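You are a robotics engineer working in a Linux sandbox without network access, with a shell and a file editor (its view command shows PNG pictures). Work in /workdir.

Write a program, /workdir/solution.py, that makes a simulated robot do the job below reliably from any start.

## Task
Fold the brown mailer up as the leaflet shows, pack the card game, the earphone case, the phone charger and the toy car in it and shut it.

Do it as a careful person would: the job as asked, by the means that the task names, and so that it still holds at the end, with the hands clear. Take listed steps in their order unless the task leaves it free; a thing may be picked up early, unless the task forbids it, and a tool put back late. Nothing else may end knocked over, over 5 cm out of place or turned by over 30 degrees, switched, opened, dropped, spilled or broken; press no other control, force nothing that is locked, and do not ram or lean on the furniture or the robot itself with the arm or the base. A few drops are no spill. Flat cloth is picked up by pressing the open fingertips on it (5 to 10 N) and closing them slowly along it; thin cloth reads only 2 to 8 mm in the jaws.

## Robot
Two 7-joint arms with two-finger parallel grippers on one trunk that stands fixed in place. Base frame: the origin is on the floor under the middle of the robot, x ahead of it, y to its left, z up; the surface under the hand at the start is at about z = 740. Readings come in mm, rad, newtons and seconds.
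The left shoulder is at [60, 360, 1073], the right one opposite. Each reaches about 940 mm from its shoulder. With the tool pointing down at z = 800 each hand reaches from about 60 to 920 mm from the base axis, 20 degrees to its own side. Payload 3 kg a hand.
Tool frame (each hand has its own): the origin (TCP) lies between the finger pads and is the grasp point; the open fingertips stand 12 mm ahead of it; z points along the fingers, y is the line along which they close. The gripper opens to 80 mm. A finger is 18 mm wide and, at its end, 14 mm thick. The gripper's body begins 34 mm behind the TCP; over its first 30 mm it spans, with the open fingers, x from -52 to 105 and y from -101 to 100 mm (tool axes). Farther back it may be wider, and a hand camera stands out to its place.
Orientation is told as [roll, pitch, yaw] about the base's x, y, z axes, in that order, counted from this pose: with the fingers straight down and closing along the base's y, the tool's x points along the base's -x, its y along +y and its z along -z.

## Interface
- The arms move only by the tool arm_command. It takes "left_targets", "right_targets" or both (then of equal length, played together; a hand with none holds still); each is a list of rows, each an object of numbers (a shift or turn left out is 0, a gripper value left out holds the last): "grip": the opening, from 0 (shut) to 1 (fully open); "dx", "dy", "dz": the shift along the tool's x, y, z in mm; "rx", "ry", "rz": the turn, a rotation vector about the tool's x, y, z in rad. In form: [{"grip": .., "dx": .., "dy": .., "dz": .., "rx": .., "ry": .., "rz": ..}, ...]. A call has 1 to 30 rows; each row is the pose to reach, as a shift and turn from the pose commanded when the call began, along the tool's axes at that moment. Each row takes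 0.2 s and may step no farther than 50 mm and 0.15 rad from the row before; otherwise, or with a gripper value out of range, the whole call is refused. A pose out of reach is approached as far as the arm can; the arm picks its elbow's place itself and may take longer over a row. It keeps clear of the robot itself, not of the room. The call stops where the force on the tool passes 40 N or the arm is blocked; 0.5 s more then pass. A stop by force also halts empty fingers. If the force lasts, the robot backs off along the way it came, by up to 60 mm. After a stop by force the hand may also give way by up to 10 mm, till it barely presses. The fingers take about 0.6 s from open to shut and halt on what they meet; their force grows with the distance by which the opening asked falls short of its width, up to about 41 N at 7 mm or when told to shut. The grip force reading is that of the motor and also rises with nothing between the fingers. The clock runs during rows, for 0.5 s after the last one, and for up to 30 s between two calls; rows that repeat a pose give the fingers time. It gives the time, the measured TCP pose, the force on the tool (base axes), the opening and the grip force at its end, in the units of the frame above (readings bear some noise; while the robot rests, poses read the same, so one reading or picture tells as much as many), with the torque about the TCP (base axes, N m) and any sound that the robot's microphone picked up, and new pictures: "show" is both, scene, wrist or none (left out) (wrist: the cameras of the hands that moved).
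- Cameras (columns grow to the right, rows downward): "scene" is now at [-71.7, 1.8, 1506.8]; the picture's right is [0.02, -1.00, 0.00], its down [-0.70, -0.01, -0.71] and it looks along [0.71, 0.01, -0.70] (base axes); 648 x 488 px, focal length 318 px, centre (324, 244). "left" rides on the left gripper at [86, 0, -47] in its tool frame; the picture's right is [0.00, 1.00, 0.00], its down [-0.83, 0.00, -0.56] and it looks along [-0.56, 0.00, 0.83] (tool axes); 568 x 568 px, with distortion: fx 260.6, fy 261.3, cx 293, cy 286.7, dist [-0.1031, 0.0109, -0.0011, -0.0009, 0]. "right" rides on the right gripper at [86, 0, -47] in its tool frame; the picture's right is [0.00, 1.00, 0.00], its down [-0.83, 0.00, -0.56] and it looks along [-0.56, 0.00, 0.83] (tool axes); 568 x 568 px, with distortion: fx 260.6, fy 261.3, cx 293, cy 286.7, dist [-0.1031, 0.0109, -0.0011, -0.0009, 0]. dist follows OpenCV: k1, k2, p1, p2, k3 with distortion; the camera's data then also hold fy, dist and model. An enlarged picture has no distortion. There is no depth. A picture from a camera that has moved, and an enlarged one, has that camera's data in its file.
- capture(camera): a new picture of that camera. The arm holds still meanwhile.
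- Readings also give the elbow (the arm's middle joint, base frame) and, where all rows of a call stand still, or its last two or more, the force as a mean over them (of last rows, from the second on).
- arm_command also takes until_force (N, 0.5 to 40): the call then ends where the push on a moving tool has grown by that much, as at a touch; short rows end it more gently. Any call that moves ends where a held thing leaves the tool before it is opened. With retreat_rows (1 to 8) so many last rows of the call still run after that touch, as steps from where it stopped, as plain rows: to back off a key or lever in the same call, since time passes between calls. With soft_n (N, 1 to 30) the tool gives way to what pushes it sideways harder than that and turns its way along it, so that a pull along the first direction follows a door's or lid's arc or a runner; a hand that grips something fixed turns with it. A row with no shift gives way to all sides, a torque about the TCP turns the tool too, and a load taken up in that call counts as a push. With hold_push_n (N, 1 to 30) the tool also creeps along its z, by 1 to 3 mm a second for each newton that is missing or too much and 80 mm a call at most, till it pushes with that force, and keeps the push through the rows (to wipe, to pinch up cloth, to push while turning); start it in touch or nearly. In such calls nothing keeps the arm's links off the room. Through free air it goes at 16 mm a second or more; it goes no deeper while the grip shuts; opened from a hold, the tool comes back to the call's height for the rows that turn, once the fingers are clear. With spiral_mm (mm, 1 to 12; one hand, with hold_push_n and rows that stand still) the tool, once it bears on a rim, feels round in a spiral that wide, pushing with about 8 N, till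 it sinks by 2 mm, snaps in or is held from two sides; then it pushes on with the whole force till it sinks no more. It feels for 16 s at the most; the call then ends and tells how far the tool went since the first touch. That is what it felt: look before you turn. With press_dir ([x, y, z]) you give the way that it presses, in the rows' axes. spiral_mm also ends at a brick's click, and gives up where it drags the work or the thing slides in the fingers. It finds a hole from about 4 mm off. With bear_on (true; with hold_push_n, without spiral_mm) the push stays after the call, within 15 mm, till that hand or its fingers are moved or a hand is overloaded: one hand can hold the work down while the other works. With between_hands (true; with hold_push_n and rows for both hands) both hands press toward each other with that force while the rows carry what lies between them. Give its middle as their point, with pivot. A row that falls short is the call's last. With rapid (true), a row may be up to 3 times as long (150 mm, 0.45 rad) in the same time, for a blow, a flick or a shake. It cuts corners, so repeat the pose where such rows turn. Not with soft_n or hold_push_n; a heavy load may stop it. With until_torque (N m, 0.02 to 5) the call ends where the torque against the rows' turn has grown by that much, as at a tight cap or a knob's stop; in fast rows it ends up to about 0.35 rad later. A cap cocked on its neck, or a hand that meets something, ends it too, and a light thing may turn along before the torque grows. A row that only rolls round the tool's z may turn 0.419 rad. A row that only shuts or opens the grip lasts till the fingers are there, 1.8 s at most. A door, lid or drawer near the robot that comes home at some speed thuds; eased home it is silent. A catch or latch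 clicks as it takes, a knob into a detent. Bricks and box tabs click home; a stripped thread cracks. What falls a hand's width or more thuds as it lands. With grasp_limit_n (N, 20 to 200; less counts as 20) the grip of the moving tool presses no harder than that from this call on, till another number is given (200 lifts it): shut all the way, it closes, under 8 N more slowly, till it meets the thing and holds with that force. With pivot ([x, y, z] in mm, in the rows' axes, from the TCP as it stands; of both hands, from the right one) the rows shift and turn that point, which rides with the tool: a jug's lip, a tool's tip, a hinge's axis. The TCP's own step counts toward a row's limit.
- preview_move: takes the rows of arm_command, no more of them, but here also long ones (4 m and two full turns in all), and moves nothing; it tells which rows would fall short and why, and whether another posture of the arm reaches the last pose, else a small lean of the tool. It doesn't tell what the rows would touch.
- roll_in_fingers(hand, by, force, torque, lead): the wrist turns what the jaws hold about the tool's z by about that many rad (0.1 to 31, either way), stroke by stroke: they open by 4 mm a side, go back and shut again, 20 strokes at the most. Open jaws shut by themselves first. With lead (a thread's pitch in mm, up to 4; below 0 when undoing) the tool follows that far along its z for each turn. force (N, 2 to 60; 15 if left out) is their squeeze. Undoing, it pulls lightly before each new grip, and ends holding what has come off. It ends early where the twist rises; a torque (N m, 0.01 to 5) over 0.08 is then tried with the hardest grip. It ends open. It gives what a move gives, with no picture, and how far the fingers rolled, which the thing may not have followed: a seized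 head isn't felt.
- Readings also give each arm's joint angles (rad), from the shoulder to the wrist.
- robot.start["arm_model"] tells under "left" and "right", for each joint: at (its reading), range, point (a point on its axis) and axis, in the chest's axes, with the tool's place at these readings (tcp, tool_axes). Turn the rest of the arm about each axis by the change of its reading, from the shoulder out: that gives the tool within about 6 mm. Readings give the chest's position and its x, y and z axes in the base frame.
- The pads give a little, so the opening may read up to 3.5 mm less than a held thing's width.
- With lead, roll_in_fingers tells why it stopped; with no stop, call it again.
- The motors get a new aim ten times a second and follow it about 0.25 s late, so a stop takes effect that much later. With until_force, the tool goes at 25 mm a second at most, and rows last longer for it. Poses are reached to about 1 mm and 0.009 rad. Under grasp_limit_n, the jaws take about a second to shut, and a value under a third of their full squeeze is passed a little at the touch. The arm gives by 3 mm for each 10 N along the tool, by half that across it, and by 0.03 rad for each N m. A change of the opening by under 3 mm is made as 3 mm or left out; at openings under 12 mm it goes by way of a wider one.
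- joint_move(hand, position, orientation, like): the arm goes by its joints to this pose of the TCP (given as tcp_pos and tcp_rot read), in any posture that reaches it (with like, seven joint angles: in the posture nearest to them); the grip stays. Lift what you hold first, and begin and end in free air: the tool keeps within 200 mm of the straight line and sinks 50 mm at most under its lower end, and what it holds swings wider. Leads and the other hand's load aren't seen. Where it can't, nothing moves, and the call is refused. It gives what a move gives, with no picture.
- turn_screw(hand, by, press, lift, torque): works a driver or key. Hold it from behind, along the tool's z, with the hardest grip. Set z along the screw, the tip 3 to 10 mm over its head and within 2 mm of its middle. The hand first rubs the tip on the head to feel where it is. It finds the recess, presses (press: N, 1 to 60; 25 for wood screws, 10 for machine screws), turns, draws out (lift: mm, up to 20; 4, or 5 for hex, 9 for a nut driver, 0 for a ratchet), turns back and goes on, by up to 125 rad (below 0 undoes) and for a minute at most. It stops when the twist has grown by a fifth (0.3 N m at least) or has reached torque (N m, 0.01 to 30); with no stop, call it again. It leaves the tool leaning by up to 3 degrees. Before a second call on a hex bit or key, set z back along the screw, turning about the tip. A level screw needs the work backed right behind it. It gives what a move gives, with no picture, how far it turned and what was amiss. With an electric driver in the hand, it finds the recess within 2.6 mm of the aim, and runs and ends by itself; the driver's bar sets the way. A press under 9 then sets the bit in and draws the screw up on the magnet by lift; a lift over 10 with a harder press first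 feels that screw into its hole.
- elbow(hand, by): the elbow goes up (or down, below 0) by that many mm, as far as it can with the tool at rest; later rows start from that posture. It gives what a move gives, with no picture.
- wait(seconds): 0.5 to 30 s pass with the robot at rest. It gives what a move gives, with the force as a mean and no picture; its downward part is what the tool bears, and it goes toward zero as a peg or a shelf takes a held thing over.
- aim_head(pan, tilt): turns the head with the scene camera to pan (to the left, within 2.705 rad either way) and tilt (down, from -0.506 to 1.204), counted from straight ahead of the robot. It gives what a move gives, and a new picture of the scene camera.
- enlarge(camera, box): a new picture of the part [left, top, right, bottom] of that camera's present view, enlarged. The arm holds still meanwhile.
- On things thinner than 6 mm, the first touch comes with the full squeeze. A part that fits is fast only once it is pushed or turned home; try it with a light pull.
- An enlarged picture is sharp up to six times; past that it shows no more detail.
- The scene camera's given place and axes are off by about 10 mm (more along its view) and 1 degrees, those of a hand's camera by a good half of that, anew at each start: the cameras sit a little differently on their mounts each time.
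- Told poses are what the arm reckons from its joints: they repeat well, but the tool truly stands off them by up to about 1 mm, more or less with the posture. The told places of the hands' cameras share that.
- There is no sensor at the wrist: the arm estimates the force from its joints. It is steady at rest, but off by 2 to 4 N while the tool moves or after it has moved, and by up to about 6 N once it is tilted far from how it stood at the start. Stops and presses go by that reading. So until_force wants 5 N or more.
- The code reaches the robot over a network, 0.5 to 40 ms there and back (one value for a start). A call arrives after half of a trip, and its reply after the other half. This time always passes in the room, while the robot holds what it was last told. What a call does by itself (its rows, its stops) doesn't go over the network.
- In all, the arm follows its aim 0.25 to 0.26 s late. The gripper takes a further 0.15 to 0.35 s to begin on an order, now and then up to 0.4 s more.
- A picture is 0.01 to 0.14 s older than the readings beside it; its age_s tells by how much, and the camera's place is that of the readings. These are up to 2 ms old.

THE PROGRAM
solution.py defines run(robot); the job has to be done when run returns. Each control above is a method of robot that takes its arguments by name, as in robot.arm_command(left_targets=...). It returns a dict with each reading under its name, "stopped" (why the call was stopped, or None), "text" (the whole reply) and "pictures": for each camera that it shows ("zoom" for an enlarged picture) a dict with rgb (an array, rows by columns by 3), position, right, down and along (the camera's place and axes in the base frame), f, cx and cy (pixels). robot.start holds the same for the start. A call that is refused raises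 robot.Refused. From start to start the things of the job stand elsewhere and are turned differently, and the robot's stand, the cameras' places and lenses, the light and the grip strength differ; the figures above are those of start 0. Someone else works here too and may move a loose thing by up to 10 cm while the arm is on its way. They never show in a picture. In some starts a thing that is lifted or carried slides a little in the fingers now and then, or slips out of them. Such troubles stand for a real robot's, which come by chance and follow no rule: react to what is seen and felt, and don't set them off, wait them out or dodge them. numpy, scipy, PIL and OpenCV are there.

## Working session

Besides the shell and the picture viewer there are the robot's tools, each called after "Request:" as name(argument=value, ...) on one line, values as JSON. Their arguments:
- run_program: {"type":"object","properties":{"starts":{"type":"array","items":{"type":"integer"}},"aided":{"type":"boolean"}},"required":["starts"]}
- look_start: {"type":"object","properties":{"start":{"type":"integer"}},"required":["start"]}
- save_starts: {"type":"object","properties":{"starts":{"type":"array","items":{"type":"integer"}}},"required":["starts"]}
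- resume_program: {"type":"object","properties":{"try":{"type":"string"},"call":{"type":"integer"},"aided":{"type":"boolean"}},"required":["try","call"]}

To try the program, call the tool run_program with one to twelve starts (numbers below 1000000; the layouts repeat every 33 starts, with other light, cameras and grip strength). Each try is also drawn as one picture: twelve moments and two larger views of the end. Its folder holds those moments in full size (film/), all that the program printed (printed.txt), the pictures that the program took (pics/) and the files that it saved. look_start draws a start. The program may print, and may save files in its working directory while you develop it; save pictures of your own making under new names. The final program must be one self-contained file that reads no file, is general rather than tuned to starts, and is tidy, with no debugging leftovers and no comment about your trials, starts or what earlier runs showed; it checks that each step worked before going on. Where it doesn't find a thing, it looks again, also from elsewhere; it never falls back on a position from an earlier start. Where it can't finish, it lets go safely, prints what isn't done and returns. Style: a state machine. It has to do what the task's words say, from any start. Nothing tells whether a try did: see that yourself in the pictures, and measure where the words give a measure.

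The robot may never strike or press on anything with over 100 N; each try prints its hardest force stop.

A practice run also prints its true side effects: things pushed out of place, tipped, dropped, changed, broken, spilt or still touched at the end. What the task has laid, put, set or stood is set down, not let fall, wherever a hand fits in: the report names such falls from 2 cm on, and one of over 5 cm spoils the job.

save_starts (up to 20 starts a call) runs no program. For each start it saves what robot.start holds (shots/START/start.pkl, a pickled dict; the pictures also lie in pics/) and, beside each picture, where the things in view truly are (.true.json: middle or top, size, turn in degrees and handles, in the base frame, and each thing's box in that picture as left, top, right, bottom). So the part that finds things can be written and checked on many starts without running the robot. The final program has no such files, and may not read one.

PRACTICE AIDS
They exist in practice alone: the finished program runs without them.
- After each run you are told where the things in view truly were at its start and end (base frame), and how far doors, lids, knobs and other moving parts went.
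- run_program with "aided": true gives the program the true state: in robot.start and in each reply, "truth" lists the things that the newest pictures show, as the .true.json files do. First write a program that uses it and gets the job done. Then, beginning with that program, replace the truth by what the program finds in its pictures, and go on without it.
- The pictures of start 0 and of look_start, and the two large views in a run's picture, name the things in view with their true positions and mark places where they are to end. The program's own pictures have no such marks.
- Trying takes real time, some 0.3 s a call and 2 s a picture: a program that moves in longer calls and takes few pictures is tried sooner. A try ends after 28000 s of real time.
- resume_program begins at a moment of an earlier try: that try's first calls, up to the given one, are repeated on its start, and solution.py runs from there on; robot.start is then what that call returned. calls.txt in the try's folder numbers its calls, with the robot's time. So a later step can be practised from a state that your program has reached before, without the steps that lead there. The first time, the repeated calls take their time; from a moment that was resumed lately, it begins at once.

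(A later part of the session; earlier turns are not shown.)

```bash
cd /workdir && cat src/f_job.py
```

```text
# ---------------------------------------------------------------- the job

LOOK_HEIGHT, HOVER = 250.0, 100.0
TABLE_AREA = (400, 900, -200, 600)
OVERHANG = 33.0


def both_sides(part, value):
    return {f"{name} {part}": value for name in HAND.values()}


def side_up(side):
    angles = {"front ear": 90, "back ear": 90, "wall": 90, "top": 82, "inner wall": 98}
    return {f"{HAND[side]} {part}": angle for part, angle in angles.items()}


class Job:
    """The state machine. Each state does one step, checks it and names the state that follows."""

    TO_DO = {"survey": "finding the mailer", "align": "laying the blank at the table's edge",
             "front": "folding the front wall", "back": "folding the back wall",
             "left_side": "folding the left side", "right_side": "folding the right side",
             "pack": "packing the four things", "wings": "folding the lid's wings",
             "shut": "shutting the lid", "press": "pressing the lid home"}
    AGAIN_FROM = {"shut": "wings", "press": "wings"}
    TRIES = 5

    def __init__(self, robot):
        self.robot, self.arms = robot, Arms(robot)
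        self.cameras = {name: Camera(name) for name in ("left", "right", "scene")}
        self.mailer = self.tray = self.edge = None
        self.loose, self.other_shapes = {}, []
        self.seen, self.packed, self.packer, self.disturbed = {}, [], None, False

    def run(self):
        state, failures, failed = "survey", Counter(), False
        while state != "done":
            try:
                if failed and state != "survey":
                    self.look()
                state, failed = getattr(self, state)(), False
            except (StepFailed, self.robot.Refused) as error:
                print(f"Trouble with {self.TO_DO[state]}: {error}")
                self.let_go()
                failures[state, len(self.packed)] += 1
                if failures[state, len(self.packed)] == self.TRIES:
                    names = list(self.TO_DO)
                    print("Not done:", ", ".join(self.TO_DO[name] for name in names[names.index(state):]))
                    return
                state, failed = self.AGAIN_FROM.get(state, state), True
        print("The mailer is folded, packed and shut.")

    # ------------------------------------------------------------ getting about

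    def go(self, targets, over=0.0):
        """Takes hands to poses in the base frame, by way of a height where one is given."""
        arms, ways = self.arms, {}
        for side, target in targets.items():
            begin, end = arms.here(side), to_frame(target, arms.place)
            ways[side] = [shifted(p, z=max(over - p.position[2], 0)) for p in (begin, end) if over] + [end, end]
        arms.move(ways, step=48)

    def lookout(self, side, middle, out=150.0, height=LOOK_HEIGHT):
        """A pose beside a point from which the hand's camera looks across it."""
        place = vec(np.clip(middle[0] - 20, 520, 680), middle[1], -90)
        return from_frame(within_reach(side, sided(side, (out, 0, height), 180, 12, 0, 80), place), place)

    def clear_height(self):
        return LOOK_HEIGHT - 15 if "back" in self.mailer else 0.0

    def go_to_lookouts(self, out, height):
        """An arm that has got twisted on its way there is set right, higher up."""
        targets = {side: self.lookout(side, self.middle(), out, height) for side in HAND}
        with suppress(FellShort):
            self.go(targets, self.clear_height())
        for side in filter(self.arms.is_twisted, HAND):
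            self.arms.move({side: [shifted(self.arms.here(side), z=80)]}, may_stop=True)
            with suppress(self.robot.Refused):
                self.arms.untwist(side, self.lookout(side, self.middle(), out + 40, 330))
        self.go(targets)

    def let_go(self):
        """Sets down an item that is still held, opens the jaws a little and draws both hands back."""
        arms = self.arms
        for side in HAND:
            try:
                if side == self.packer and arms.holds(side) and arms.gap(side) > 12:
                    arms.move({side: [shifted(arms.here(side), z=12 - arms.here(side).position[2])]}, step=5, until_force=7)
                wide = arms.here(side, min(arms.gap(side) + 12, 80))
                arms.move({side: [wide] * 3 + [drawn_back(wide, 60)] * bool(wide.position[2] < LOOK_HEIGHT - 30)}, step=15)
            except (StepFailed, self.robot.Refused) as error:
                print(f"The {HAND[side]} hand could not draw back: {error}")

    # ------------------------------------------------------------ looking

    def view(self, name):
        return View(self.cameras[name], self.robot.capture(camera=name)["pictures"][name])

    def head_view(self, pan):
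        return View(self.cameras["scene"], self.robot.aim_head(pan=pan, tilt=0.8)["pictures"]["scene"])

    def middle(self):
        return onto_table([(0, 20 if "back" in self.mailer else 55)], place_of(self.mailer))[0]

    def expect(self, shape, *other_shapes):
        """Notes how the mailer should be folded when it is next seen, and how else it may be."""
        self.mailer.update(shape)
        self.other_shapes = other_shapes

    def look(self):
        """Measures the mailer with both hands' cameras."""
        for out, height in ((150, LOOK_HEIGHT), (210, 330), (150, LOOK_HEIGHT)):
            self.go_to_lookouts(out, height)
            if self.measure([self.view(name) for name in HAND.values()]):
                return
            left_of_tray = (*TABLE_AREA[:2], self.tray[1] + 160, TABLE_AREA[3])
            place, score = search(MAILER, self.mailer, self.view("scene"), is_brown, left_of_tray, range(0, 360, 6), 5)
            if score > 0.4:
                self.mailer = put_at(self.mailer, place)
        raise StepFailed("the mailer is not to be seen")

    def measure(self, views):
        """Fits the mailer to the views. Another shape or place than the expected one has to fit clearly better."""
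        def best_of(guesses):
            first, *others = [fit(MAILER, guess, views, dict(self.loose, x=15, y=15, yaw=6)) for guess in guesses]
            return max([first] + [other for other in others if other.share > first.share + 0.04], key=lambda result: result.share)

        guesses = [dict(self.mailer, **shape) for shape in ({}, *self.other_shapes)]
        best = best_of(guesses)
        enough = 0.6 if "left wall" in self.mailer else 0.42
        if best.share < enough + 0.15:
            area, yaws = around(place_of(self.mailer), 130), self.mailer["yaw"] + np.arange(-40, 41, 4)
            best = best_of([best.state] + [put_at(guess, search(MAILER, guess, view, is_brown, area, yaws, 4)[0])
                                           for guess in guesses for view in views])
        if best.share < enough or max(best.spread["x"], best.spread["y"]) > 3:
            return False
        self.mailer, self.other_shapes = best.state, ()
        self.arms.place = place_of(best.state)
        return True

    def view_over(self, side, point):
        frame = vec(*point[:2], 0)
        self.go({side: from_frame(within_reach(side, pose((-30, 0, 235), tool(), 80), frame), frame)}, LOOK_HEIGHT)
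        return self.view(HAND[side])

    def find_tray(self, view):
        """Finds the tray with the head's camera, which looks about if need be, and makes sure of it with the right hand's."""
        area = (self.edge[0] + 90, 950, -520, self.middle()[1] - 200)
        for out, next_pan in ((380, -0.2), (450, 0.1), (450, -0.5)):
            place, score = search(TRAY, {}, view, is_brown, area, range(0, 180, 4), 4, 12)
            if score > 0.4:
                view = self.view_over(RIGHT, place)
                place, _ = search(TRAY, {}, view, is_brown, around(place, 100), range(0, 180, 4), 3, 12)
                result = fit(TRAY, put_at({}, place), [view], dict(x=15, y=15, yaw=6))
                if result.share > 0.6 and any(spot(item, view, around(place, 90)) for item in ITEMS):
                    return place_of(result.state)
            self.go({RIGHT: self.lookout(RIGHT, (540, -150), out)})
            view = self.head_view(next_pan)
        raise StepFailed("the tray is not to be seen")

    def find_blank(self):
        """Finds the blank roughly with the head's camera, which looks about if need be."""
        view = self.view("scene")
        for enough, next_pan in ((0.62, 0.3), (0.5, -0.2), (0.5, 0.7), (0.45, 0.1), (0.4, 0.3)):
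            view.balance((560, 900, -250, 600))
            place, score = search(MAILER, {}, view, is_brown, TABLE_AREA, range(0, 360, 6), 5)
            if score > enough:
                return place
            self.go({side: self.lookout(side, (540, 0), 450) for side in HAND})
            view = self.head_view(next_pan)
        raise StepFailed("the blank is not to be seen")

    def survey(self):
        """Sees the blank from four sides. Its known outline then tells how the cameras sit on their mounts."""
        place = self.find_blank()
        self.mailer = put_at({}, place)
        frame = vec(np.clip(self.middle()[0], 600, 720), min(self.middle()[1], 270), -90)
        self.go({side: from_frame(sided(side, (135, -130, 240), 90, 0, 0, 80), frame) for side in HAND})
        views = [self.view(name) for name in HAND.values()]
        for view in views:
            view.balance((place[0] - 100, place[0] + 220, place[1] - 450, place[1] + 450))
        self.go({side: self.lookout(side, self.middle(), 170, 200) for side in HAND})
        views += [self.view(name) for name in HAND.values()]
        places = np.array([search(MAILER, {}, view, is_brown, around(place, 150), place[2] + np.arange(-30, 31, 3), 4)[0]
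                           for view in views])
        places[:, 2] = place[2] + wrap(places[:, 2] - place[2])
        if (np.abs(places - np.median(places, 0)) < (25, 25, 10)).all(1).sum() < 3:
            raise StepFailed("the pictures do not agree on where the blank is")
        hands = [self.cameras[name] for name in HAND.values()]
        result = fit(MAILER, put_at({}, np.median(places, 0)), views, dict(x=20, y=20, yaw=5), (16, 10, 6, 4, 3, 3), hands)
        edges = [edge for view in views[:2] if (edge := find_table_edge(view, result.state["x"] + 20))]
        if result.share < 0.55 or len(edges) < 2 or abs(np.subtract(*edges) @ (1, 200)) > 10:
            raise StepFailed("the blank's outline or the table's edge is unclear")
        self.mailer, self.edge = result.state, np.mean(edges, 0)
        self.arms.place = place_of(self.mailer)
        view = self.view("scene")
        self.calibrate_head(view)
        self.tray = self.find_tray(view)
        self.look()
        return "align"

    def calibrate_head(self, view):
        yaws = self.mailer["yaw"] + np.arange(-6, 7, 3)
        place, _ = search(MAILER, {}, view, is_brown, around(place_of(self.mailer), 90), yaws, 4)
        view.camera.mount[:3] += view.axes @ vec(*(place_of(self.mailer) - place)[:2], 0)
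        fit(MAILER, self.mailer, [view], dict(x=0.1), (6, 4, 3, 3), [view.camera])

    # ------------------------------------------------------------ moving the mailer

    def edge_at(self, y):
        return self.edge[0] + self.edge[1] * y

    def lies_at(self, station):
        x, y, yaw = place_of(self.mailer) - station
        return abs(x) < 7 and abs(y) < 16 and abs(wrap(yaw)) < 3

    def edge_station(self):
        """Where the blank's left part hangs over the table's edge, and whether it lies there."""
        yaw = 2 - np.degrees(self.edge[1])
        places = np.array([(self.edge_at(y) + OVERHANG, y, yaw) for y in range(0, 400, 10)])
        poses = Rehearsal((fold_front,), (fold_back,)).poses
        station = choose_station(put_at({}, (0, 0, 0)), poses, self.tray, places, (places[0, 0], 150, yaw))
        return station, self.lies_at(station)

    def bring(self, poses, ideal_yaw, keep_free=np.zeros((0, 2)), yaws=range(-135, -55, 5)):
        """Carries the box to a place on the table where these poses can be taken."""
        edge = self.edge_at(200)
        places = np.vstack([combinations(edge + np.arange(62, 160, 10), range(0, 400, 10), yaws), place_of(self.mailer)])
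        places = places[onto_table(MAILER["base"].outline, places)[..., 0].min(1) > edge]
        self.carry(choose_station(self.mailer, poses, self.tray, places, (570, 100, ideal_yaw), keep_free))

    def carry(self, station):
        arms = self.arms
        for _ in range(3):
            if self.lies_at(station):
                return
            grips = [Grip(side, 0, 4, 16) if self.packed else Grip(side, 30, 4, 36) for side in (RIGHT, LEFT)]
            routes = [choose_route(self.mailer, {grip.side: [on_front_wall(grip)]}, self.tray, station, self.edge_at(200))
                      for grip in grips]
            costs = [cost + overreach(grip.side, [on_front_wall(grip)], place_of(self.mailer))[0].clip(0) ** 2
                     for grip, (_, cost) in zip(grips, routes)]
            choice = int(costs[1] + 5 < costs[0])
            grip, route = grips[choice], routes[choice][0]
            farthest = grip.side * np.max(grip.side * np.r_[route[:, 1], self.mailer["y"]])
            self.go({-grip.side: self.lookout(-grip.side, (560, farthest), 310)})
            self.go({grip.side: from_frame(on_front_wall(grip, 90, 180, grip.opening), arms.place)})
            self.hold(grip)
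            carry_box(arms, grip, route)
            self.mailer = put_at(self.mailer, arms.place)
            leave_box(arms, grip)
            self.look()

    def hold(self, grip):
        take_box(self.arms, grip, self.mailer["front"])
        if not 1.5 < self.arms.gap(grip.side) < 8:
            raise StepFailed("the jaws did not close on the front wall")

    def drag_toward(self, station):
        """Slides the blank with the fingertips of both hands, which can turn it too, or else of the left one."""
        place = place_of(self.mailer)
        change = np.clip(wrap(station[2] - place[2]), -60, 60)
        goal = vec(station[0] + 0.7 * max(abs(wrap(station[2] - place[2])) - 25, 0), station[1], place[2] + change)
        for lean in (18, -18):
            tips = {LEFT: drag_tip(LEFT, place[2] + change / 2, 18), RIGHT: drag_tip(RIGHT, place[2] + change / 2, lean)}
            if overreach(RIGHT, [tips[RIGHT]], place)[0] <= 0:
                break
        else:
            tips, goal = {LEFT: drag_tip(LEFT, place[2], 18, 0)}, vec(station[0] + 30, station[1] + 30, place[2])
            self.go({RIGHT: self.lookout(RIGHT, goal, 310)})
        poses = {side: [tip] for side, tip in tips.items()}
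        if (goal[:2] != station[:2]).any():
            goal = choose_station(self.mailer, poses, self.tray, goal + combinations((-20, 0), range(0, 200, 10), [0]), goal)
        drag_blank(self.arms, tips, choose_route(self.mailer, poses, self.tray, goal, self.edge_at(200))[0])
        self.mailer = put_at(self.mailer, self.arms.place)
        self.look()

    def align(self):
        """Brings the blank to the table's edge, in as many goes as it takes."""
        for _ in range(7):
            station, there = self.edge_station()
            if there:
                return "front"
            if self.mailer.get("front", 0) > 40:
                self.carry(station)
            else:
                self.drag_toward(station)
        raise StepFailed("the blank does not follow the fingers")

    # ------------------------------------------------------------ folding

    def front(self):
        if self.mailer.get("front", 0) < 72:
            self.align()
            self.loose.update(both_sides("front ear", 15), front=12)
            self.expect(dict(both_sides("front ear", -14), front=84),
                        *(dict(both_sides("front ear", 0), front=angle) for angle in (82, 55, 28, 0)))
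            fold_front(self.arms)
            self.look()
        if self.mailer["front"] < 68:
            raise StepFailed("the front wall does not stay up")
        return "back"

    def back(self):
        if self.mailer.get("back", 0) < 82:
            self.align()
            self.loose.update(both_sides("back ear", 15), **both_sides("wing", 5), back=10, lid=12, tuck=8)
            self.expect(dict(both_sides("back ear", -24), back=90, lid=-12),
                        *(dict(both_sides("back ear", -angle / 8), back=angle, lid=-angle / 6) for angle in (72, 50, 25, 0)))
            fold_back(self.arms)
            self.look()
        if self.mailer["back"] < 72:
            raise StepFailed("the back wall does not stay up")
        return "left_side"

    def left_side(self):
        self.fold_side(LEFT, Grip(RIGHT, 69, 31, 36))
        return "right_side"

    def right_side(self):
        self.fold_side(RIGHT, Grip(LEFT, 57, 31, 36))
        return "pack"

    def fold_ears(self, side):
        arms = self.arms
        fold_front_ear(arms, side)
        for farther_back in (0, 15, 30):
            fold_back_ear(arms, side, self.mailer[f"{HAND[side]} back ear"] - farther_back)
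            pinched = arms.gap(side) > 1.5
            if pinched:
                draw_back_wall_in(arms, side)
            leave_ear(arms, side)
            if pinched:
                return
        raise StepFailed("the back ear does not stand along the side")

    def fold_side(self, side, grip):
        arms = self.arms
        steps = (take_box, grip), (fold_front_ear, side), (fold_back_ear, side, -30), (roll_side, side), (latch_side, side)
        self.bring(Rehearsal(*steps).poses, -90 + 6 * side)
        self.hold(grip)
        self.fold_ears(side)
        arms.clicks = 0
        roll_side(arms, side)
        for reach in (115, 119, 123):
            if arms.clicks < 2:
                latch_side(arms, side, reach)
        leave_side(arms, side)
        leave_box(arms, grip)
        if not arms.clicks:
            raise StepFailed("the tabs did not click into their slots")
        self.mailer.update(side_up(side), front=90, back=90)
        self.loose.update(front=4, back=4)
        for part in side_up(side):
            self.loose.pop(part, None)
        self.look()

    # ------------------------------------------------------------ packing and shutting

    def look_over(self, middle, reach):
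        """Notes where the tray and the items that are still to be packed lie round a point, unless seen better before."""
        view, (near, *others) = self.view_over(self.packer, middle), around(middle, reach)
        tray = fit(TRAY, put_at({}, self.tray), [view], dict(x=15, y=15, yaw=6))
        if tray.share > 0.7 and not self.seen:
            self.tray = place_of(tray.state)
        for item in ITEMS[len(self.packed):]:
            found = spot(item, view, (max(near, self.edge_at(middle[1]) + 15), *others))
            if found and found.score > self.seen.get(item.name, item).score and not is_in_box(found, place_of(self.mailer)):
                self.seen[item.name] = found

    def look_for(self, item):
        """Looks over the tray, and unless the item is surely there, beside the box and over the table round the tray."""
        box, self.seen = place_of(self.mailer), {}
        beside = onto_table([(170 * np.sign(into_frame(self.tray, box)[0]), -10)], box)[0]
        for middle, reach in ((self.tray, 140), (beside, 150), (self.tray, 240)):
            self.look_over(middle, reach)
            if self.seen.get(item.name, item).score > SURE:
                return

    def make_room(self, item):
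        """Slides the item or a neighbour if the fingers have no room beside it, and tells whether it did."""
        side, box = self.packer, place_of(self.mailer)
        thing, shift = slide_for_room(item, [other for other in self.seen.values() if other.score > SURE], self.tray, box)
        if shift.any():
            thing, out = reached_for(side, thing, self.tray, box), beside_box(thing, box)
            axes = turn(z=box[2] - thing.place[2]) @ tool(90 + 90 * out, 25 * out) if out else tool(0, *thing.lean)
            self.arms.place, self.seen = thing.place, {}
            slide_item(self.arms, side, thing, axes, into_frame(shift, vec(0, 0, thing.place[2])))
        return shift.any()

    def take(self, item):
        """Hovers over the item until a picture shows it right under the fingers, picks it up and returns it as held."""
        arms, side = self.arms, self.packer
        for attempt in range(8):
            if item.name not in self.seen:
                self.look_for(item)
            if item.name not in self.seen:
                raise StepFailed(f"the {item.name} is not to be seen")
            below = reached_for(side, self.seen.pop(item.name), self.tray, place_of(self.mailer))
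            self.go({side: from_frame(on_item(below, HOVER), below.place)})
            found = spot(below, self.view(HAND[side]), around(below.place, 70))
            if not found:
                continue
            twist = wrap(2 * (found.place[2] - below.place[2])) / 2
            if np.linalg.norm(found.place[:2] - below.place[:2]) > 15 or abs(twist) > 20:
                self.seen[item.name] = found
            elif attempt > 4 or not self.make_room(found):
                arms.place, self.disturbed = vec(*found.place[:2], below.place[2] + twist), True
                pick_item(arms, side, found)
                return found
        raise StepFailed(f"the {item.name} does not stay in sight")

    def look_into_box(self, item):
        """With the hand above the box: the item as it lies in the box's frame, or None."""
        views = [self.view(HAND[self.packer]), self.view(HAND[-self.packer])]
        self.measure(views)
        return spot(item, views[0].in_frame(place_of(self.mailer)), (-74, 74, -30, 30), light=0.6)

    def fallen_in(self, item):
        """After a mishap: the item as it lies in the box, unless it is seen better outside."""
        self.look_for(item)
        outside = self.seen.get(item.name, item).score
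        if outside > SURE:
            return None
        self.seen = {}
        self.go({self.packer: from_frame(opened(in_box(item, 110 - item.floor), 60), place_of(self.mailer))}, LOOK_HEIGHT)
        found = self.look_into_box(item)
        return found if found and found.score > max(outside - 0.1, 0.5) else None

    def put_in(self, item):
        """Takes the item to the box and returns it as it is seen to lie there, or else as it was felt to be set down."""
        item = with_free_place(self.take(item), self.packed)
        box = self.arms.place = place_of(self.mailer)
        set_down = put_item(self.arms, self.packer, item)
        found = self.look_into_box(item)
        if not found and not (set_down and self.lies_at(box)):
            raise StepFailed(f"the {item.name} is not to be seen in the box")
        return found or item._replace(place=vec(item.x, 0, 90))

    def pack(self):
        """Puts the next item in the box, unless it has already fallen in."""
        arms, item = self.arms, with_free_place(ITEMS[len(self.packed)], self.packed)
        if not self.packed and not self.disturbed:
            self.packer = LEFT if self.tray[1] > -45 else RIGHT
            behind_lid = combinations(np.linspace(-170, 170, 7), np.linspace(-100, 400, 9))
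            self.bring({self.packer: [in_box(with_free_place(each, []), 20) for each in ITEMS]}, -92, behind_lid, range(-115, -30, 5))
        side = self.packer
        self.go({-side: self.lookout(LEFT, self.middle(), 240) if side == RIGHT else self.lookout(RIGHT, self.tray, 380)},
                self.clear_height())
        item = (self.disturbed and self.fallen_in(item)) or self.put_in(item)
        x, half = item.place[0], np.abs(cos_sin(item.place[2])) @ (item.length, item.width) / 2
        self.packed.append((x - half, x + half, resting_height(self.packed, x, half - 3) + item.height))
        self.disturbed = False
        if len(self.packed) == len(ITEMS):
            arms.move({side: [arms.here(side)]}, grasp_limit_n=200)
            self.look()
            return "wings"
        following = self.seen.get(ITEMS[len(self.packed)].name)
        way = round_the_lid(into_frame(following.place if following else self.tray, arms.place), 125, 125)
        arms.move({side: way[:0:-1]}, step=48)
        return "pack"

    def slope(self):
        return 180 - self.mailer["back"] - self.mailer["lid"]

    def wing_angles(self, sides):
        return {side: self.mailer[f"{HAND[side]} wing"] for side in sides}

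    def wings(self):
        """Bends both wings until they stand half way in."""
        if self.slope() < 60:
            return "press"
        steps = (fork_wings, 105), (push_wings, dict.fromkeys(HAND, 22), 105), (clamp_wings, dict.fromkeys(HAND, 55), 105)
        self.bring(Rehearsal(*steps, (fold_tuck, 105), (lower_lid,)).poses, -92)
        if max(self.wing_angles(HAND).values()) < 12:
            fork_wings(self.arms, self.slope())
            self.expect(both_sides("wing", 22))
            self.look()
        if max(self.wing_angles(HAND).values()) < 50:
            push_wings(self.arms, self.wing_angles(HAND), self.slope())
            self.expect(both_sides("wing", 57))
            self.look()
        return "shut"

    def take_lid(self):
        """Clamps both wings on the lid. If the jaws' gap tells that one is not flat, it is bent again while the other is held."""
        arms, sides = self.arms, list(HAND)
        for tries_left in (2, 1, 0):
            clamp_wings(arms, self.wing_angles(sides), self.slope())
            sides = [side for side in sides if not 1.5 < arms.gap(side) < 14]
            self.expect({f"{name} wing": 42 if side in sides else 102 for side, name in HAND.items()})
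            if not sides:
                return
            if len(sides) == 2 or not tries_left:
                leave_wings(arms, HAND, self.slope())
                raise StepFailed("a wing does not fold flat")
            leave_wings(arms, sides, self.slope())
            push_wings(arms, self.wing_angles(sides), self.slope())
            self.expect({f"{HAND[sides[0]]} wing": 57})

    def shut(self):
        self.take_lid()
        fold_tuck(self.arms, self.slope())
        self.expect(dict(lid=90, tuck=90), *(dict(lid=angle, tuck=55) for angle in (70, 45, 20, 0)))
        lower_lid(self.arms)
        self.look()
        return "press"

    def press(self):
        """Sees to it that the lid is home."""
        if 60 < self.mailer["lid"] < 84:
            press_lid(self.arms)
            self.look()
        if self.mailer["lid"] < 84:
            raise StepFailed("the lid does not stay shut")
        return "done"


def run(robot):
    Job(robot).run()
```

```bash
cd /workdir && cat src/a_geometry.py src/b_vision.py
```

```text
"""Folds a flat mailer, packs four things in it and shuts it.

Lengths are in mm and angles in degrees. Most poses are given in the mailer's frame: the origin
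lies on the table under the middle of its base, x points to its right, y to its lid and z up.
"""
import re
from collections import Counter, namedtuple
from contextlib import suppress
from copy import copy

import cv2
import numpy as np
from scipy.spatial.transform import Rotation

TABLE_Z = 740.0
LEFT, RIGHT = -1, 1
HAND = {LEFT: "left", RIGHT: "right"}
SHOULDER = {side: np.array([60, -360 * side, 1073 - TABLE_Z]) for side in HAND}


class StepFailed(Exception):
    """A step did not go as it should."""


class FellShort(StepFailed):
    """An arm could not take a pose."""


# ---------------------------------------------------------------- geometry

def vec(*values):
    return np.array(values, float)


def cos_sin(angle):
    return vec(np.cos(np.radians(angle)), np.sin(np.radians(angle)))


def turn(x=0.0, y=0.0, z=0.0):
    """The matrix of a rotation vector."""
    return cv2.Rodrigues(np.radians(vec(x, y, z)))[0]


def wrap(angle):
    return (angle + 180) % 360 - 180


def onto_table(points, places):
    """Base x and y of points in a thing's frame, for one place (x, y, yaw) or for many."""
    points, places = np.asarray(points, float), np.asarray(places, float)[..., None, :]
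    c, s = cos_sin(places[..., 2])
    x, y = points[:, 0], points[:, 1]
    return np.stack([places[..., 0] + c * x - s * y, places[..., 1] + s * x + c * y], -1)


def into_frame(points, place):
    """The reverse of onto_table, for one place."""
    return (np.asarray(points, float)[..., :2] - place[:2]) @ turn(z=place[2])[:2, :2]


def distance_outside(points, place, size):
    """How far points lie outside a rectangle of this place and size. Inside it the distance is below 0."""
    outside = np.abs(into_frame(points, place)) - np.divide(size[:2], 2)
    return np.linalg.norm(outside.clip(0), axis=-1) + outside.max(-1).clip(None, 0)


def rectangle(x0, x1, y0, y1):
    return np.array([(x0, y0), (x1, y0), (x1, y1), (x0, y1)], float)


def along_outline(corners, spacing):
    """Points along a polygon's sides, and the side's direction at each."""
    points, directions = [], []
    for a, b in zip(corners, np.roll(corners, -1, 0)):
        length = np.linalg.norm(b - a)
        count = max(1, int(length / spacing))
        points.append(a + np.outer((np.arange(count) + 0.5) / count, b - a))
        directions.append(np.tile((b - a) / length, (count, 1)))
    return np.vstack(points), np.vstack(directions)


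# ---------------------------------------------------------------- shapes

class Panel:
    """A convex slab that may hang on another by a hinge, as it lies when all is flat."""

    def __init__(self, outline, parent=None, hinge=(0, 0), axis=(0, 0), bottom=0.0, top=3.0):
        self.outline, self.parent = np.array(outline, float), parent
        self.hinge, self.axis = vec(*hinge, (bottom + top) / 2), vec(*axis, 0)
        points, directions = along_outline(self.outline, 7)
        self.corners = np.vstack([np.insert(self.outline, 2, z, 1) for z in (bottom, top)])
        self.points = np.vstack([np.insert(points, 2, z, 1) for z in (bottom, top)])
        self.directions = np.tile(np.insert(directions, 2, 0, 1), (2, 1))


def mailer_panels():
    ear = np.array([(90, 61.5), (143, 61.5), (143, 97), (118, 111), (90, 113)])
    wing = np.array([(82, 117), (96, 121), (110, 131), (122, 146), (131, 165), (131, 201), (82, 218)])
    inner = np.array([(158.3, -54.3), (214.5, -51), (214.5, 51), (158.3, 54.3)])
    tuck = [(-77, 224.4), (77, 224.4), (77, 257), (71, 271), (57, 277), (-57, 277), (-71, 271), (-77, 257)]
    panels = {
        "base": Panel(rectangle(-93.3, 93.3, -56.5, 56.5)),
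        "front": Panel(rectangle(-90, 90, -114.5, -56.5), "base", (0, -56.5), (-1, 0)),
        "back": Panel(rectangle(-90, 90, 56.5, 114.4), "base", (0, 56.5), (1, 0)),
        "lid": Panel(rectangle(-82, 82, 114.4, 224.4), "back", (0, 114.4), (1, 0)),
        "tuck": Panel(tuck, "lid", (0, 224.4), (1, 0)),
    }
    for side, name in HAND.items():
        for part, outline, parent, hinge in (
                ("front ear", ear * (1, -1), "front", 90), ("back ear", ear, "back", 90),
                ("wall", rectangle(93.3, 151.3, -57.5, 57.5), "base", 93.3),
                ("top", rectangle(151.3, 158.3, -54.5, 54.5), f"{name} wall", 151.3),
                ("inner wall", inner, f"{name} top", 158.3), ("wing", wing, "lid", 82)):
            panels[f"{name} {part}"] = Panel(outline * (side, 1), parent, (side * hinge, 0), (0, -side))
    return panels


def block(length, width, height, floor=0.0, bevel=0.0):
    def slab(inset, rise, parent):
        x, y = length / 2 - inset, width / 2 - inset
        corners = np.float32(np.vstack([rectangle(-x, x, bevel - y, y - bevel), rectangle(bevel - x, x - bevel, -y, y)]))
        return Panel(cv2.convexHull(corners)[:, 0], parent, bottom=floor + rise, top=floor + height - rise)

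    return {"base": slab(0, bevel, None), "core": slab(bevel, 0, "base")}


MAILER = mailer_panels()
TRAY_SIZE = vec(180, 225, 16)
TRAY = block(*TRAY_SIZE)
TRAY_FLOOR = 5.0


def panel_frames(shape, state):
    """Each panel's rotation and shift into the base frame. A state holds x, y, yaw and hinge angles."""
    frames = {}
    for name, panel in shape.items():
        if panel.parent is None:
            frames[name] = turn(z=state["yaw"]), vec(state["x"], state["y"], TABLE_Z)
        else:
            axes, shift = frames[panel.parent]
            fold = turn(*panel.axis * state.get(name, 0.0))
            frames[name] = axes @ fold, shift + axes @ (panel.hinge - fold @ panel.hinge)
    return frames


def placed(shape, state, what):
    """The corners or outline points of all panels in the base frame, panel by panel."""
    return [getattr(shape[name], what) @ axes.T + shift for name, (axes, shift) in panel_frames(shape, state).items()]


def place_of(state):
    return vec(state["x"], state["y"], state["yaw"])


def put_at(state, place):
    return dict(state, x=place[0], y=place[1], yaw=place[2])


# ---------------------------------------------------------------- vision

SURE = 0.68


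class Camera:
    """What is learnt about a camera: how it sits off its told place (shift, then turn), and its colour gains."""

    def __init__(self, name):
        self.name, self.mount, self.gains = name, np.zeros(6), np.ones(3, np.float32)


class View:
    """One picture of a camera. Of a hand's picture only the part above the fingers is used."""

    def __init__(self, camera, picture):
        self.camera = camera
        self.position = np.array(picture["position"], float)
        self.axes = np.array([picture[name] for name in ("right", "down", "along")], float)
        self.focal = vec(picture["f"], picture.get("fy", picture["f"]))
        self.centre = vec(picture["cx"], picture["cy"])
        self.distortion = vec(0, 0, 0, 0, 0) if picture.get("dist") is None else vec(*picture["dist"])
        self.rgb = cv2.GaussianBlur(np.asarray(picture["rgb"], np.float32), (0, 0), 0.7)
        if camera.name != "scene":
            self.rgb = self.rgb[:int(self.centre[1] + 0.26 * self.focal[1])]

    def balance(self, area):
        """Sets the camera's gains so that the table, the least warm colour in the area, is grey and 100 bright."""
        colours = self.from_above(area, 15).reshape(-1, 3)
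        colours = colours[colours.min(1) > 20]
        if len(colours) > 30:
            colours = colours[np.abs(warmth(colours) - np.percentile(warmth(colours), 12)) < 0.1]
            tint = np.median(colours / colours.mean(1, keepdims=True), 0)
            self.camera.gains *= 100 / (tint * np.median(colours.mean(1)))

    def in_frame(self, place):
        """The same view for use with x and y in a thing's frame."""
        view = copy(self)
        view.position, view.axes = vec(*into_frame(self.position, place), self.position[2]), self.axes @ turn(z=place[2])
        return view

    def eye(self):
        return self.position + self.camera.mount[:3] @ self.axes

    def project(self, points):
        """Where points lie in the picture, in pixels from its centre and without distortion."""
        local = (points - self.eye()) @ self.axes.T @ turn(*self.camera.mount[3:])
        return local[..., :2] / np.maximum(local[..., 2:], 10) * self.focal

    def colours(self, spots):
        """The colours at a table of such spots; black outside the picture."""
        k1, k2, p1, p2, k3 = self.distortion
        x, y = np.moveaxis(np.clip(spots / self.focal, -2, 2), -1, 0)
        r2 = x * x + y * y
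        gain = 1 + r2 * (k1 + r2 * (k2 + r2 * k3))
        bent = np.stack([x * gain + 2 * p1 * x * y + p2 * (r2 + 2 * x * x),
                         y * gain + 2 * p2 * x * y + p1 * (r2 + 2 * y * y)], -1)
        pixels = (bent * self.focal + self.centre - 0.5).astype(np.float32)
        colours = cv2.remap(self.rgb, pixels.reshape(len(pixels), -1, 2), None, cv2.INTER_LINEAR)
        return colours.reshape(*spots.shape[:-1], 3) * self.camera.gains

    def from_above(self, area, cell, height=0.0):
        """The picture as a map of a level plane. The area is x0, x1, y0, y1; rows run along y."""
        x, y = np.meshgrid(np.arange(*area[:2], cell), np.arange(*area[2:], cell))
        return self.colours(self.project(np.stack([x, y, np.full(x.shape, TABLE_Z + height)], -1)))


def warmth(colours):
    return (colours[..., 0] - colours[..., 2]) / (colours[..., 0] + colours[..., 2] + 8)


def is_brown(colours):
    red, green, blue = np.moveaxis(colours, -1, 0)
    return (warmth(colours) > 0.13) & (green > 0.55 * red) & (green < red)


def is_green(colours):
    """Green, or print amid green."""
    red, green, blue = np.moveaxis(colours, -1, 0)
    return cv2.morphologyEx(np.uint8((green > 1.15 * red) & (green > 1.04 * blue)), cv2.MORPH_CLOSE, np.ones((15, 15))) > 0


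def is_red(colours):
    """Red, or as dark as a wheel or a window and next to red."""
    red, green, blue = np.moveaxis(colours, -1, 0)
    paint = (red > 1.25 * green) & (green - blue < 0.3 * (red - blue)) & (red > 50)
    return paint | (0 < colours.max(-1)) & (colours.max(-1) < 50) & (cv2.dilate(np.uint8(paint), np.ones((5, 5))) > 0)


def is_neutral(colours, tolerance):
    return (np.abs(warmth(colours)) < tolerance) & colours.any(-1) & ~is_green(colours)


def blackness(colours):
    return np.clip((95 - colours.max(-1)) / 25, 0, 1) * is_neutral(colours, 0.26)


def whiteness(colours):
    return np.clip((colours.min(-1) - 100) / 25, 0, 1) * is_neutral(colours, 0.18)


def around(point, distance):
    return point[0] - distance, point[0] + distance, point[1] - distance, point[1] + distance


def search(shape, state, view, looks_like, area, yaws, cell, height=0.0):
    """The place in an area where the shape best covers what has its colour, and a score up to 1."""
    eye, middle = view.eye(), vec(np.mean(area[:2]), np.mean(area[2:]))

    def shadows(yaw):
        corners = placed(shape, put_at(state, (*middle, yaw)), "corners")
        return [(eye + (c - eye) * (eye[2] - TABLE_Z - height) / (eye[2] - c[:, 2:]).clip(60))[:, :2] - middle for c in corners]

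    outlines = {yaw: shadows(yaw) for yaw in yaws}
    half = int(max(np.abs(np.vstack(o)).max() for o in outlines.values()) / cell) + 7
    wide = np.add(area, half * cell * vec(-1, 1, -1, 1))
    match = looks_like(view.from_above(wide, cell, height)).astype(np.float32)
    best = -1.0, None
    for yaw, outline in outlines.items():
        inside = np.zeros((2 * half + 1,) * 2, np.uint8)
        for corners in outline:
            cv2.fillConvexPoly(inside, cv2.convexHull(np.int32((corners / cell + half) * 16)), 1, shift=4)
        ring = cv2.dilate(inside, np.ones((11, 11), np.uint8)) - inside
        scores = cv2.matchTemplate(match, np.float32(inside / inside.sum() - ring / ring.sum()), cv2.TM_CCORR)
        _, score, _, (column, row) = cv2.minMaxLoc(scores)
        if score > best[0]:
            best = score, vec(area[0] + column * cell, area[2] + row * cell, wrap(yaw))
    return best[1], best[0]


def spot(item, view, area, light=1.0):
    """The item as it lies in an area of a view, flat or on its side, in about the light given; or None."""
    def match(item, light, area, yaws, cell):
        shape = block(item.length, item.width, item.height, item.floor, item.bevel)
        return search(shape, {}, view, lambda colours: item.looks_like(colours / light), area, yaws, cell, item.floor + item.height)

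    flat = item._replace(width=max(item.width, item.height), height=min(item.width, item.height))
    upright = flat._replace(width=flat.height, height=flat.width)
    best = 0.42, None
    for lit in light * vec(1.25, 1, 0.8, 0.62, 0.48):
        for lying in (flat, upright):
            place, score = match(lying, lit, area, range(0, 180, 10), 2.5)
            score -= 0.05 * (lying is upright) + 0.15 * abs(np.log(lit / light))
            best = max(best, (score, (lying, lit, place)), key=lambda pair: pair[0])
    if best[1] is None:
        return None
    score, (lying, lit, place) = best
    return lying._replace(place=match(lying, lit, around(place, 6), place[2] + np.arange(-12, 13, 2), 0.8)[0], score=score)


def silhouette(shape, state, view):
    """The shape's outline points that stand against the background: their numbers, spots and outward normals."""
    frames = panel_frames(shape, state)
    points = np.vstack(placed(shape, state, "points"))
    directions = np.vstack([panel.directions @ frames[name][0].T for name, panel in shape.items()])
    spots = view.project(points)
    normals = (view.project(points + directions) - spots)[:, ::-1] * (1, -1)
    normals /= np.linalg.norm(normals, axis=1, keepdims=True) + 1e-9
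    probes = spots + np.multiply.outer(vec(0.15, 2, 4, -0.15, -2, -4), normals)
    covered = np.zeros(probes.shape[:2], bool)
    for corners in placed(shape, state, "corners"):
        hull = cv2.convexHull(np.float32(view.project(corners)))[:, 0]
        inward = (np.roll(hull, -1, 0) - hull)[:, ::-1] * (-1, 1)
        covered |= (probes @ inward.T >= (hull * inward).sum(1)).all(-1)
    ahead, behind = ~covered[:3].any(0), ~covered[3:].any(0)
    normals[behind] *= -1
    numbers = np.flatnonzero((ahead != behind) & (view.colours(spots).sum(1) > 0))
    return numbers, spots[numbers], normals[numbers]


def find_edges(view, spots, normals, reach):
    """How far out along each normal brown gives way to grey, and whether it does so within reach."""
    steps = np.arange(-reach - 3, reach + 3.1, 0.5)
    colours = view.colours(spots[:, None] + steps[:, None] * normals[:, None])
    warm, rows = warmth(colours), np.arange(len(spots))
    inside, outside = warm[:, :-8], warm[:, 8:]
    drop = (inside - outside) * ((inside > 0.11) & (outside < 0.6 * inside) & (colours[:, 8:].min(-1) > 22))
    best = np.argmax(drop * (1 - 0.5 * (steps[4:-4] / reach) ** 2).clip(0), 1)
    window = best[:, None] + np.arange(9)
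    profile = (colours[..., 0] - colours[..., 2])[rows[:, None], window]
    slope = np.clip(-np.diff(profile), 0, None) ** 2 + 1e-9
    offsets = (slope * (steps[window[:, 1:]] - 0.25)).sum(1) / slope.sum(1)
    return offsets, drop[rows, best] > 0.07


def share_in_place(shape, state, views):
    """The share of the shape's outline that lies on an edge in the views."""
    hits = []
    for view in views:
        _, spots, normals = silhouette(shape, state, view)
        if len(spots):
            offsets, found = find_edges(view, spots, normals, 3)
            hits.extend(found & (np.abs(offsets) < 1.5))
    return sum(hits) / max(len(hits), 1)


Fit = namedtuple("Fit", "state share spread")


def fit(shape, state, views, doubt, reaches=(14, 8, 5, 3), calibrate=()):
    """Moves a brown shape until its outline lies on the edges in the views.

    Doubt tells by how much each free entry of the state may be off. The mounts of the cameras under
    calibrate are fitted too. The result's spread tells how uncertain each free entry remains.
    """
    names = list(doubt)
    first = np.r_[[state.get(name, 0.0) for name in names], np.zeros(6 * len(calibrate))]
    values = np.concatenate([first[:len(names)], *(camera.mount for camera in calibrate)])
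    scale = np.r_[list(doubt.values()), np.tile(vec(8, 8, 12, 1, 1, 1), len(calibrate))]

    def apply(values):
        for camera, mount in zip(calibrate, values[len(names):].reshape(-1, 6)):
            camera.mount = mount
        return dict(state, **dict(zip(names, values)))

    def misses(values):
        points = np.vstack(placed(shape, apply(values), "points"))
        return np.concatenate([((view.project(points[numbers]) - edges) * normals).sum(1)
                               for view, numbers, edges, normals in matches])

    for reach in reaches:
        matches = []
        for view in views:
            numbers, spots, normals = silhouette(shape, apply(values), view)
            if len(numbers):
                offsets, found = find_edges(view, spots, normals, reach)
                matches.append((view, numbers[found], (spots + offsets[:, None] * normals)[found], normals[found]))
        if not matches:
            return Fit(state, 0.0, doubt)
        miss = misses(values)
        slopes = np.array([(misses(values + 0.05 * step) - miss) / 0.05 for step in np.eye(len(values))]).T
        change = np.zeros(len(values))
        for width in reach * vec(0.8, 0.5, 0.35, 0.25, 0.25):
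            weighted = slopes.T / (1 + ((miss + slopes @ change) / width) ** 2) ** 2 / (6 + reach)
            certainty = weighted @ slopes + np.diag(scale ** -2.0)
            change = -np.linalg.solve(certainty, weighted @ miss + (values - first) / scale ** 2)
        values = values + change
    state = apply(values)
    return Fit(state, share_in_place(shape, state, views), dict(zip(names, np.sqrt(np.diag(np.linalg.inv(certainty))))))


def find_table_edge(view, beyond):
    """The table's near edge as x at y = 0 and its slope, looked for nearer than the x given."""
    area, cell = (250, beyond, -250, 550), 2
    colours = view.from_above(area, cell)
    table = (np.abs(warmth(colours)) < 0.1) & (colours.mean(-1) > 40)
    lightness = np.log(colours + 8)
    step = np.abs(lightness[:, 4:] - lightness[:, :-4]).sum(-1).clip(0, 1.2)
    grey_beyond = cv2.blur(table.astype(np.float32), (21, 1), anchor=(0, 0))
    strength = step * grey_beyond[:, 4:] * np.roll(colours.any(-1), 3, 1)[:, :-4]
    ys, best = np.arange(area[2], area[3], cell), (0.0, None)
    for slope in np.arange(-0.12, 0.12, 0.003):
        shear = np.array([[1, slope, slope * ys[0] / cell], [0, 1, 0]])
        line = cv2.warpAffine(strength, shear, strength.shape[::-1], flags=cv2.INTER_LINEAR | cv2.WARP_INVERSE_MAP).mean(0)
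        best = max(best, (line.max(), (area[0] + (line.argmax() + 2) * cell, slope)), key=lambda pair: pair[0])
    return best[1] if best[0] > 0.15 else None
```

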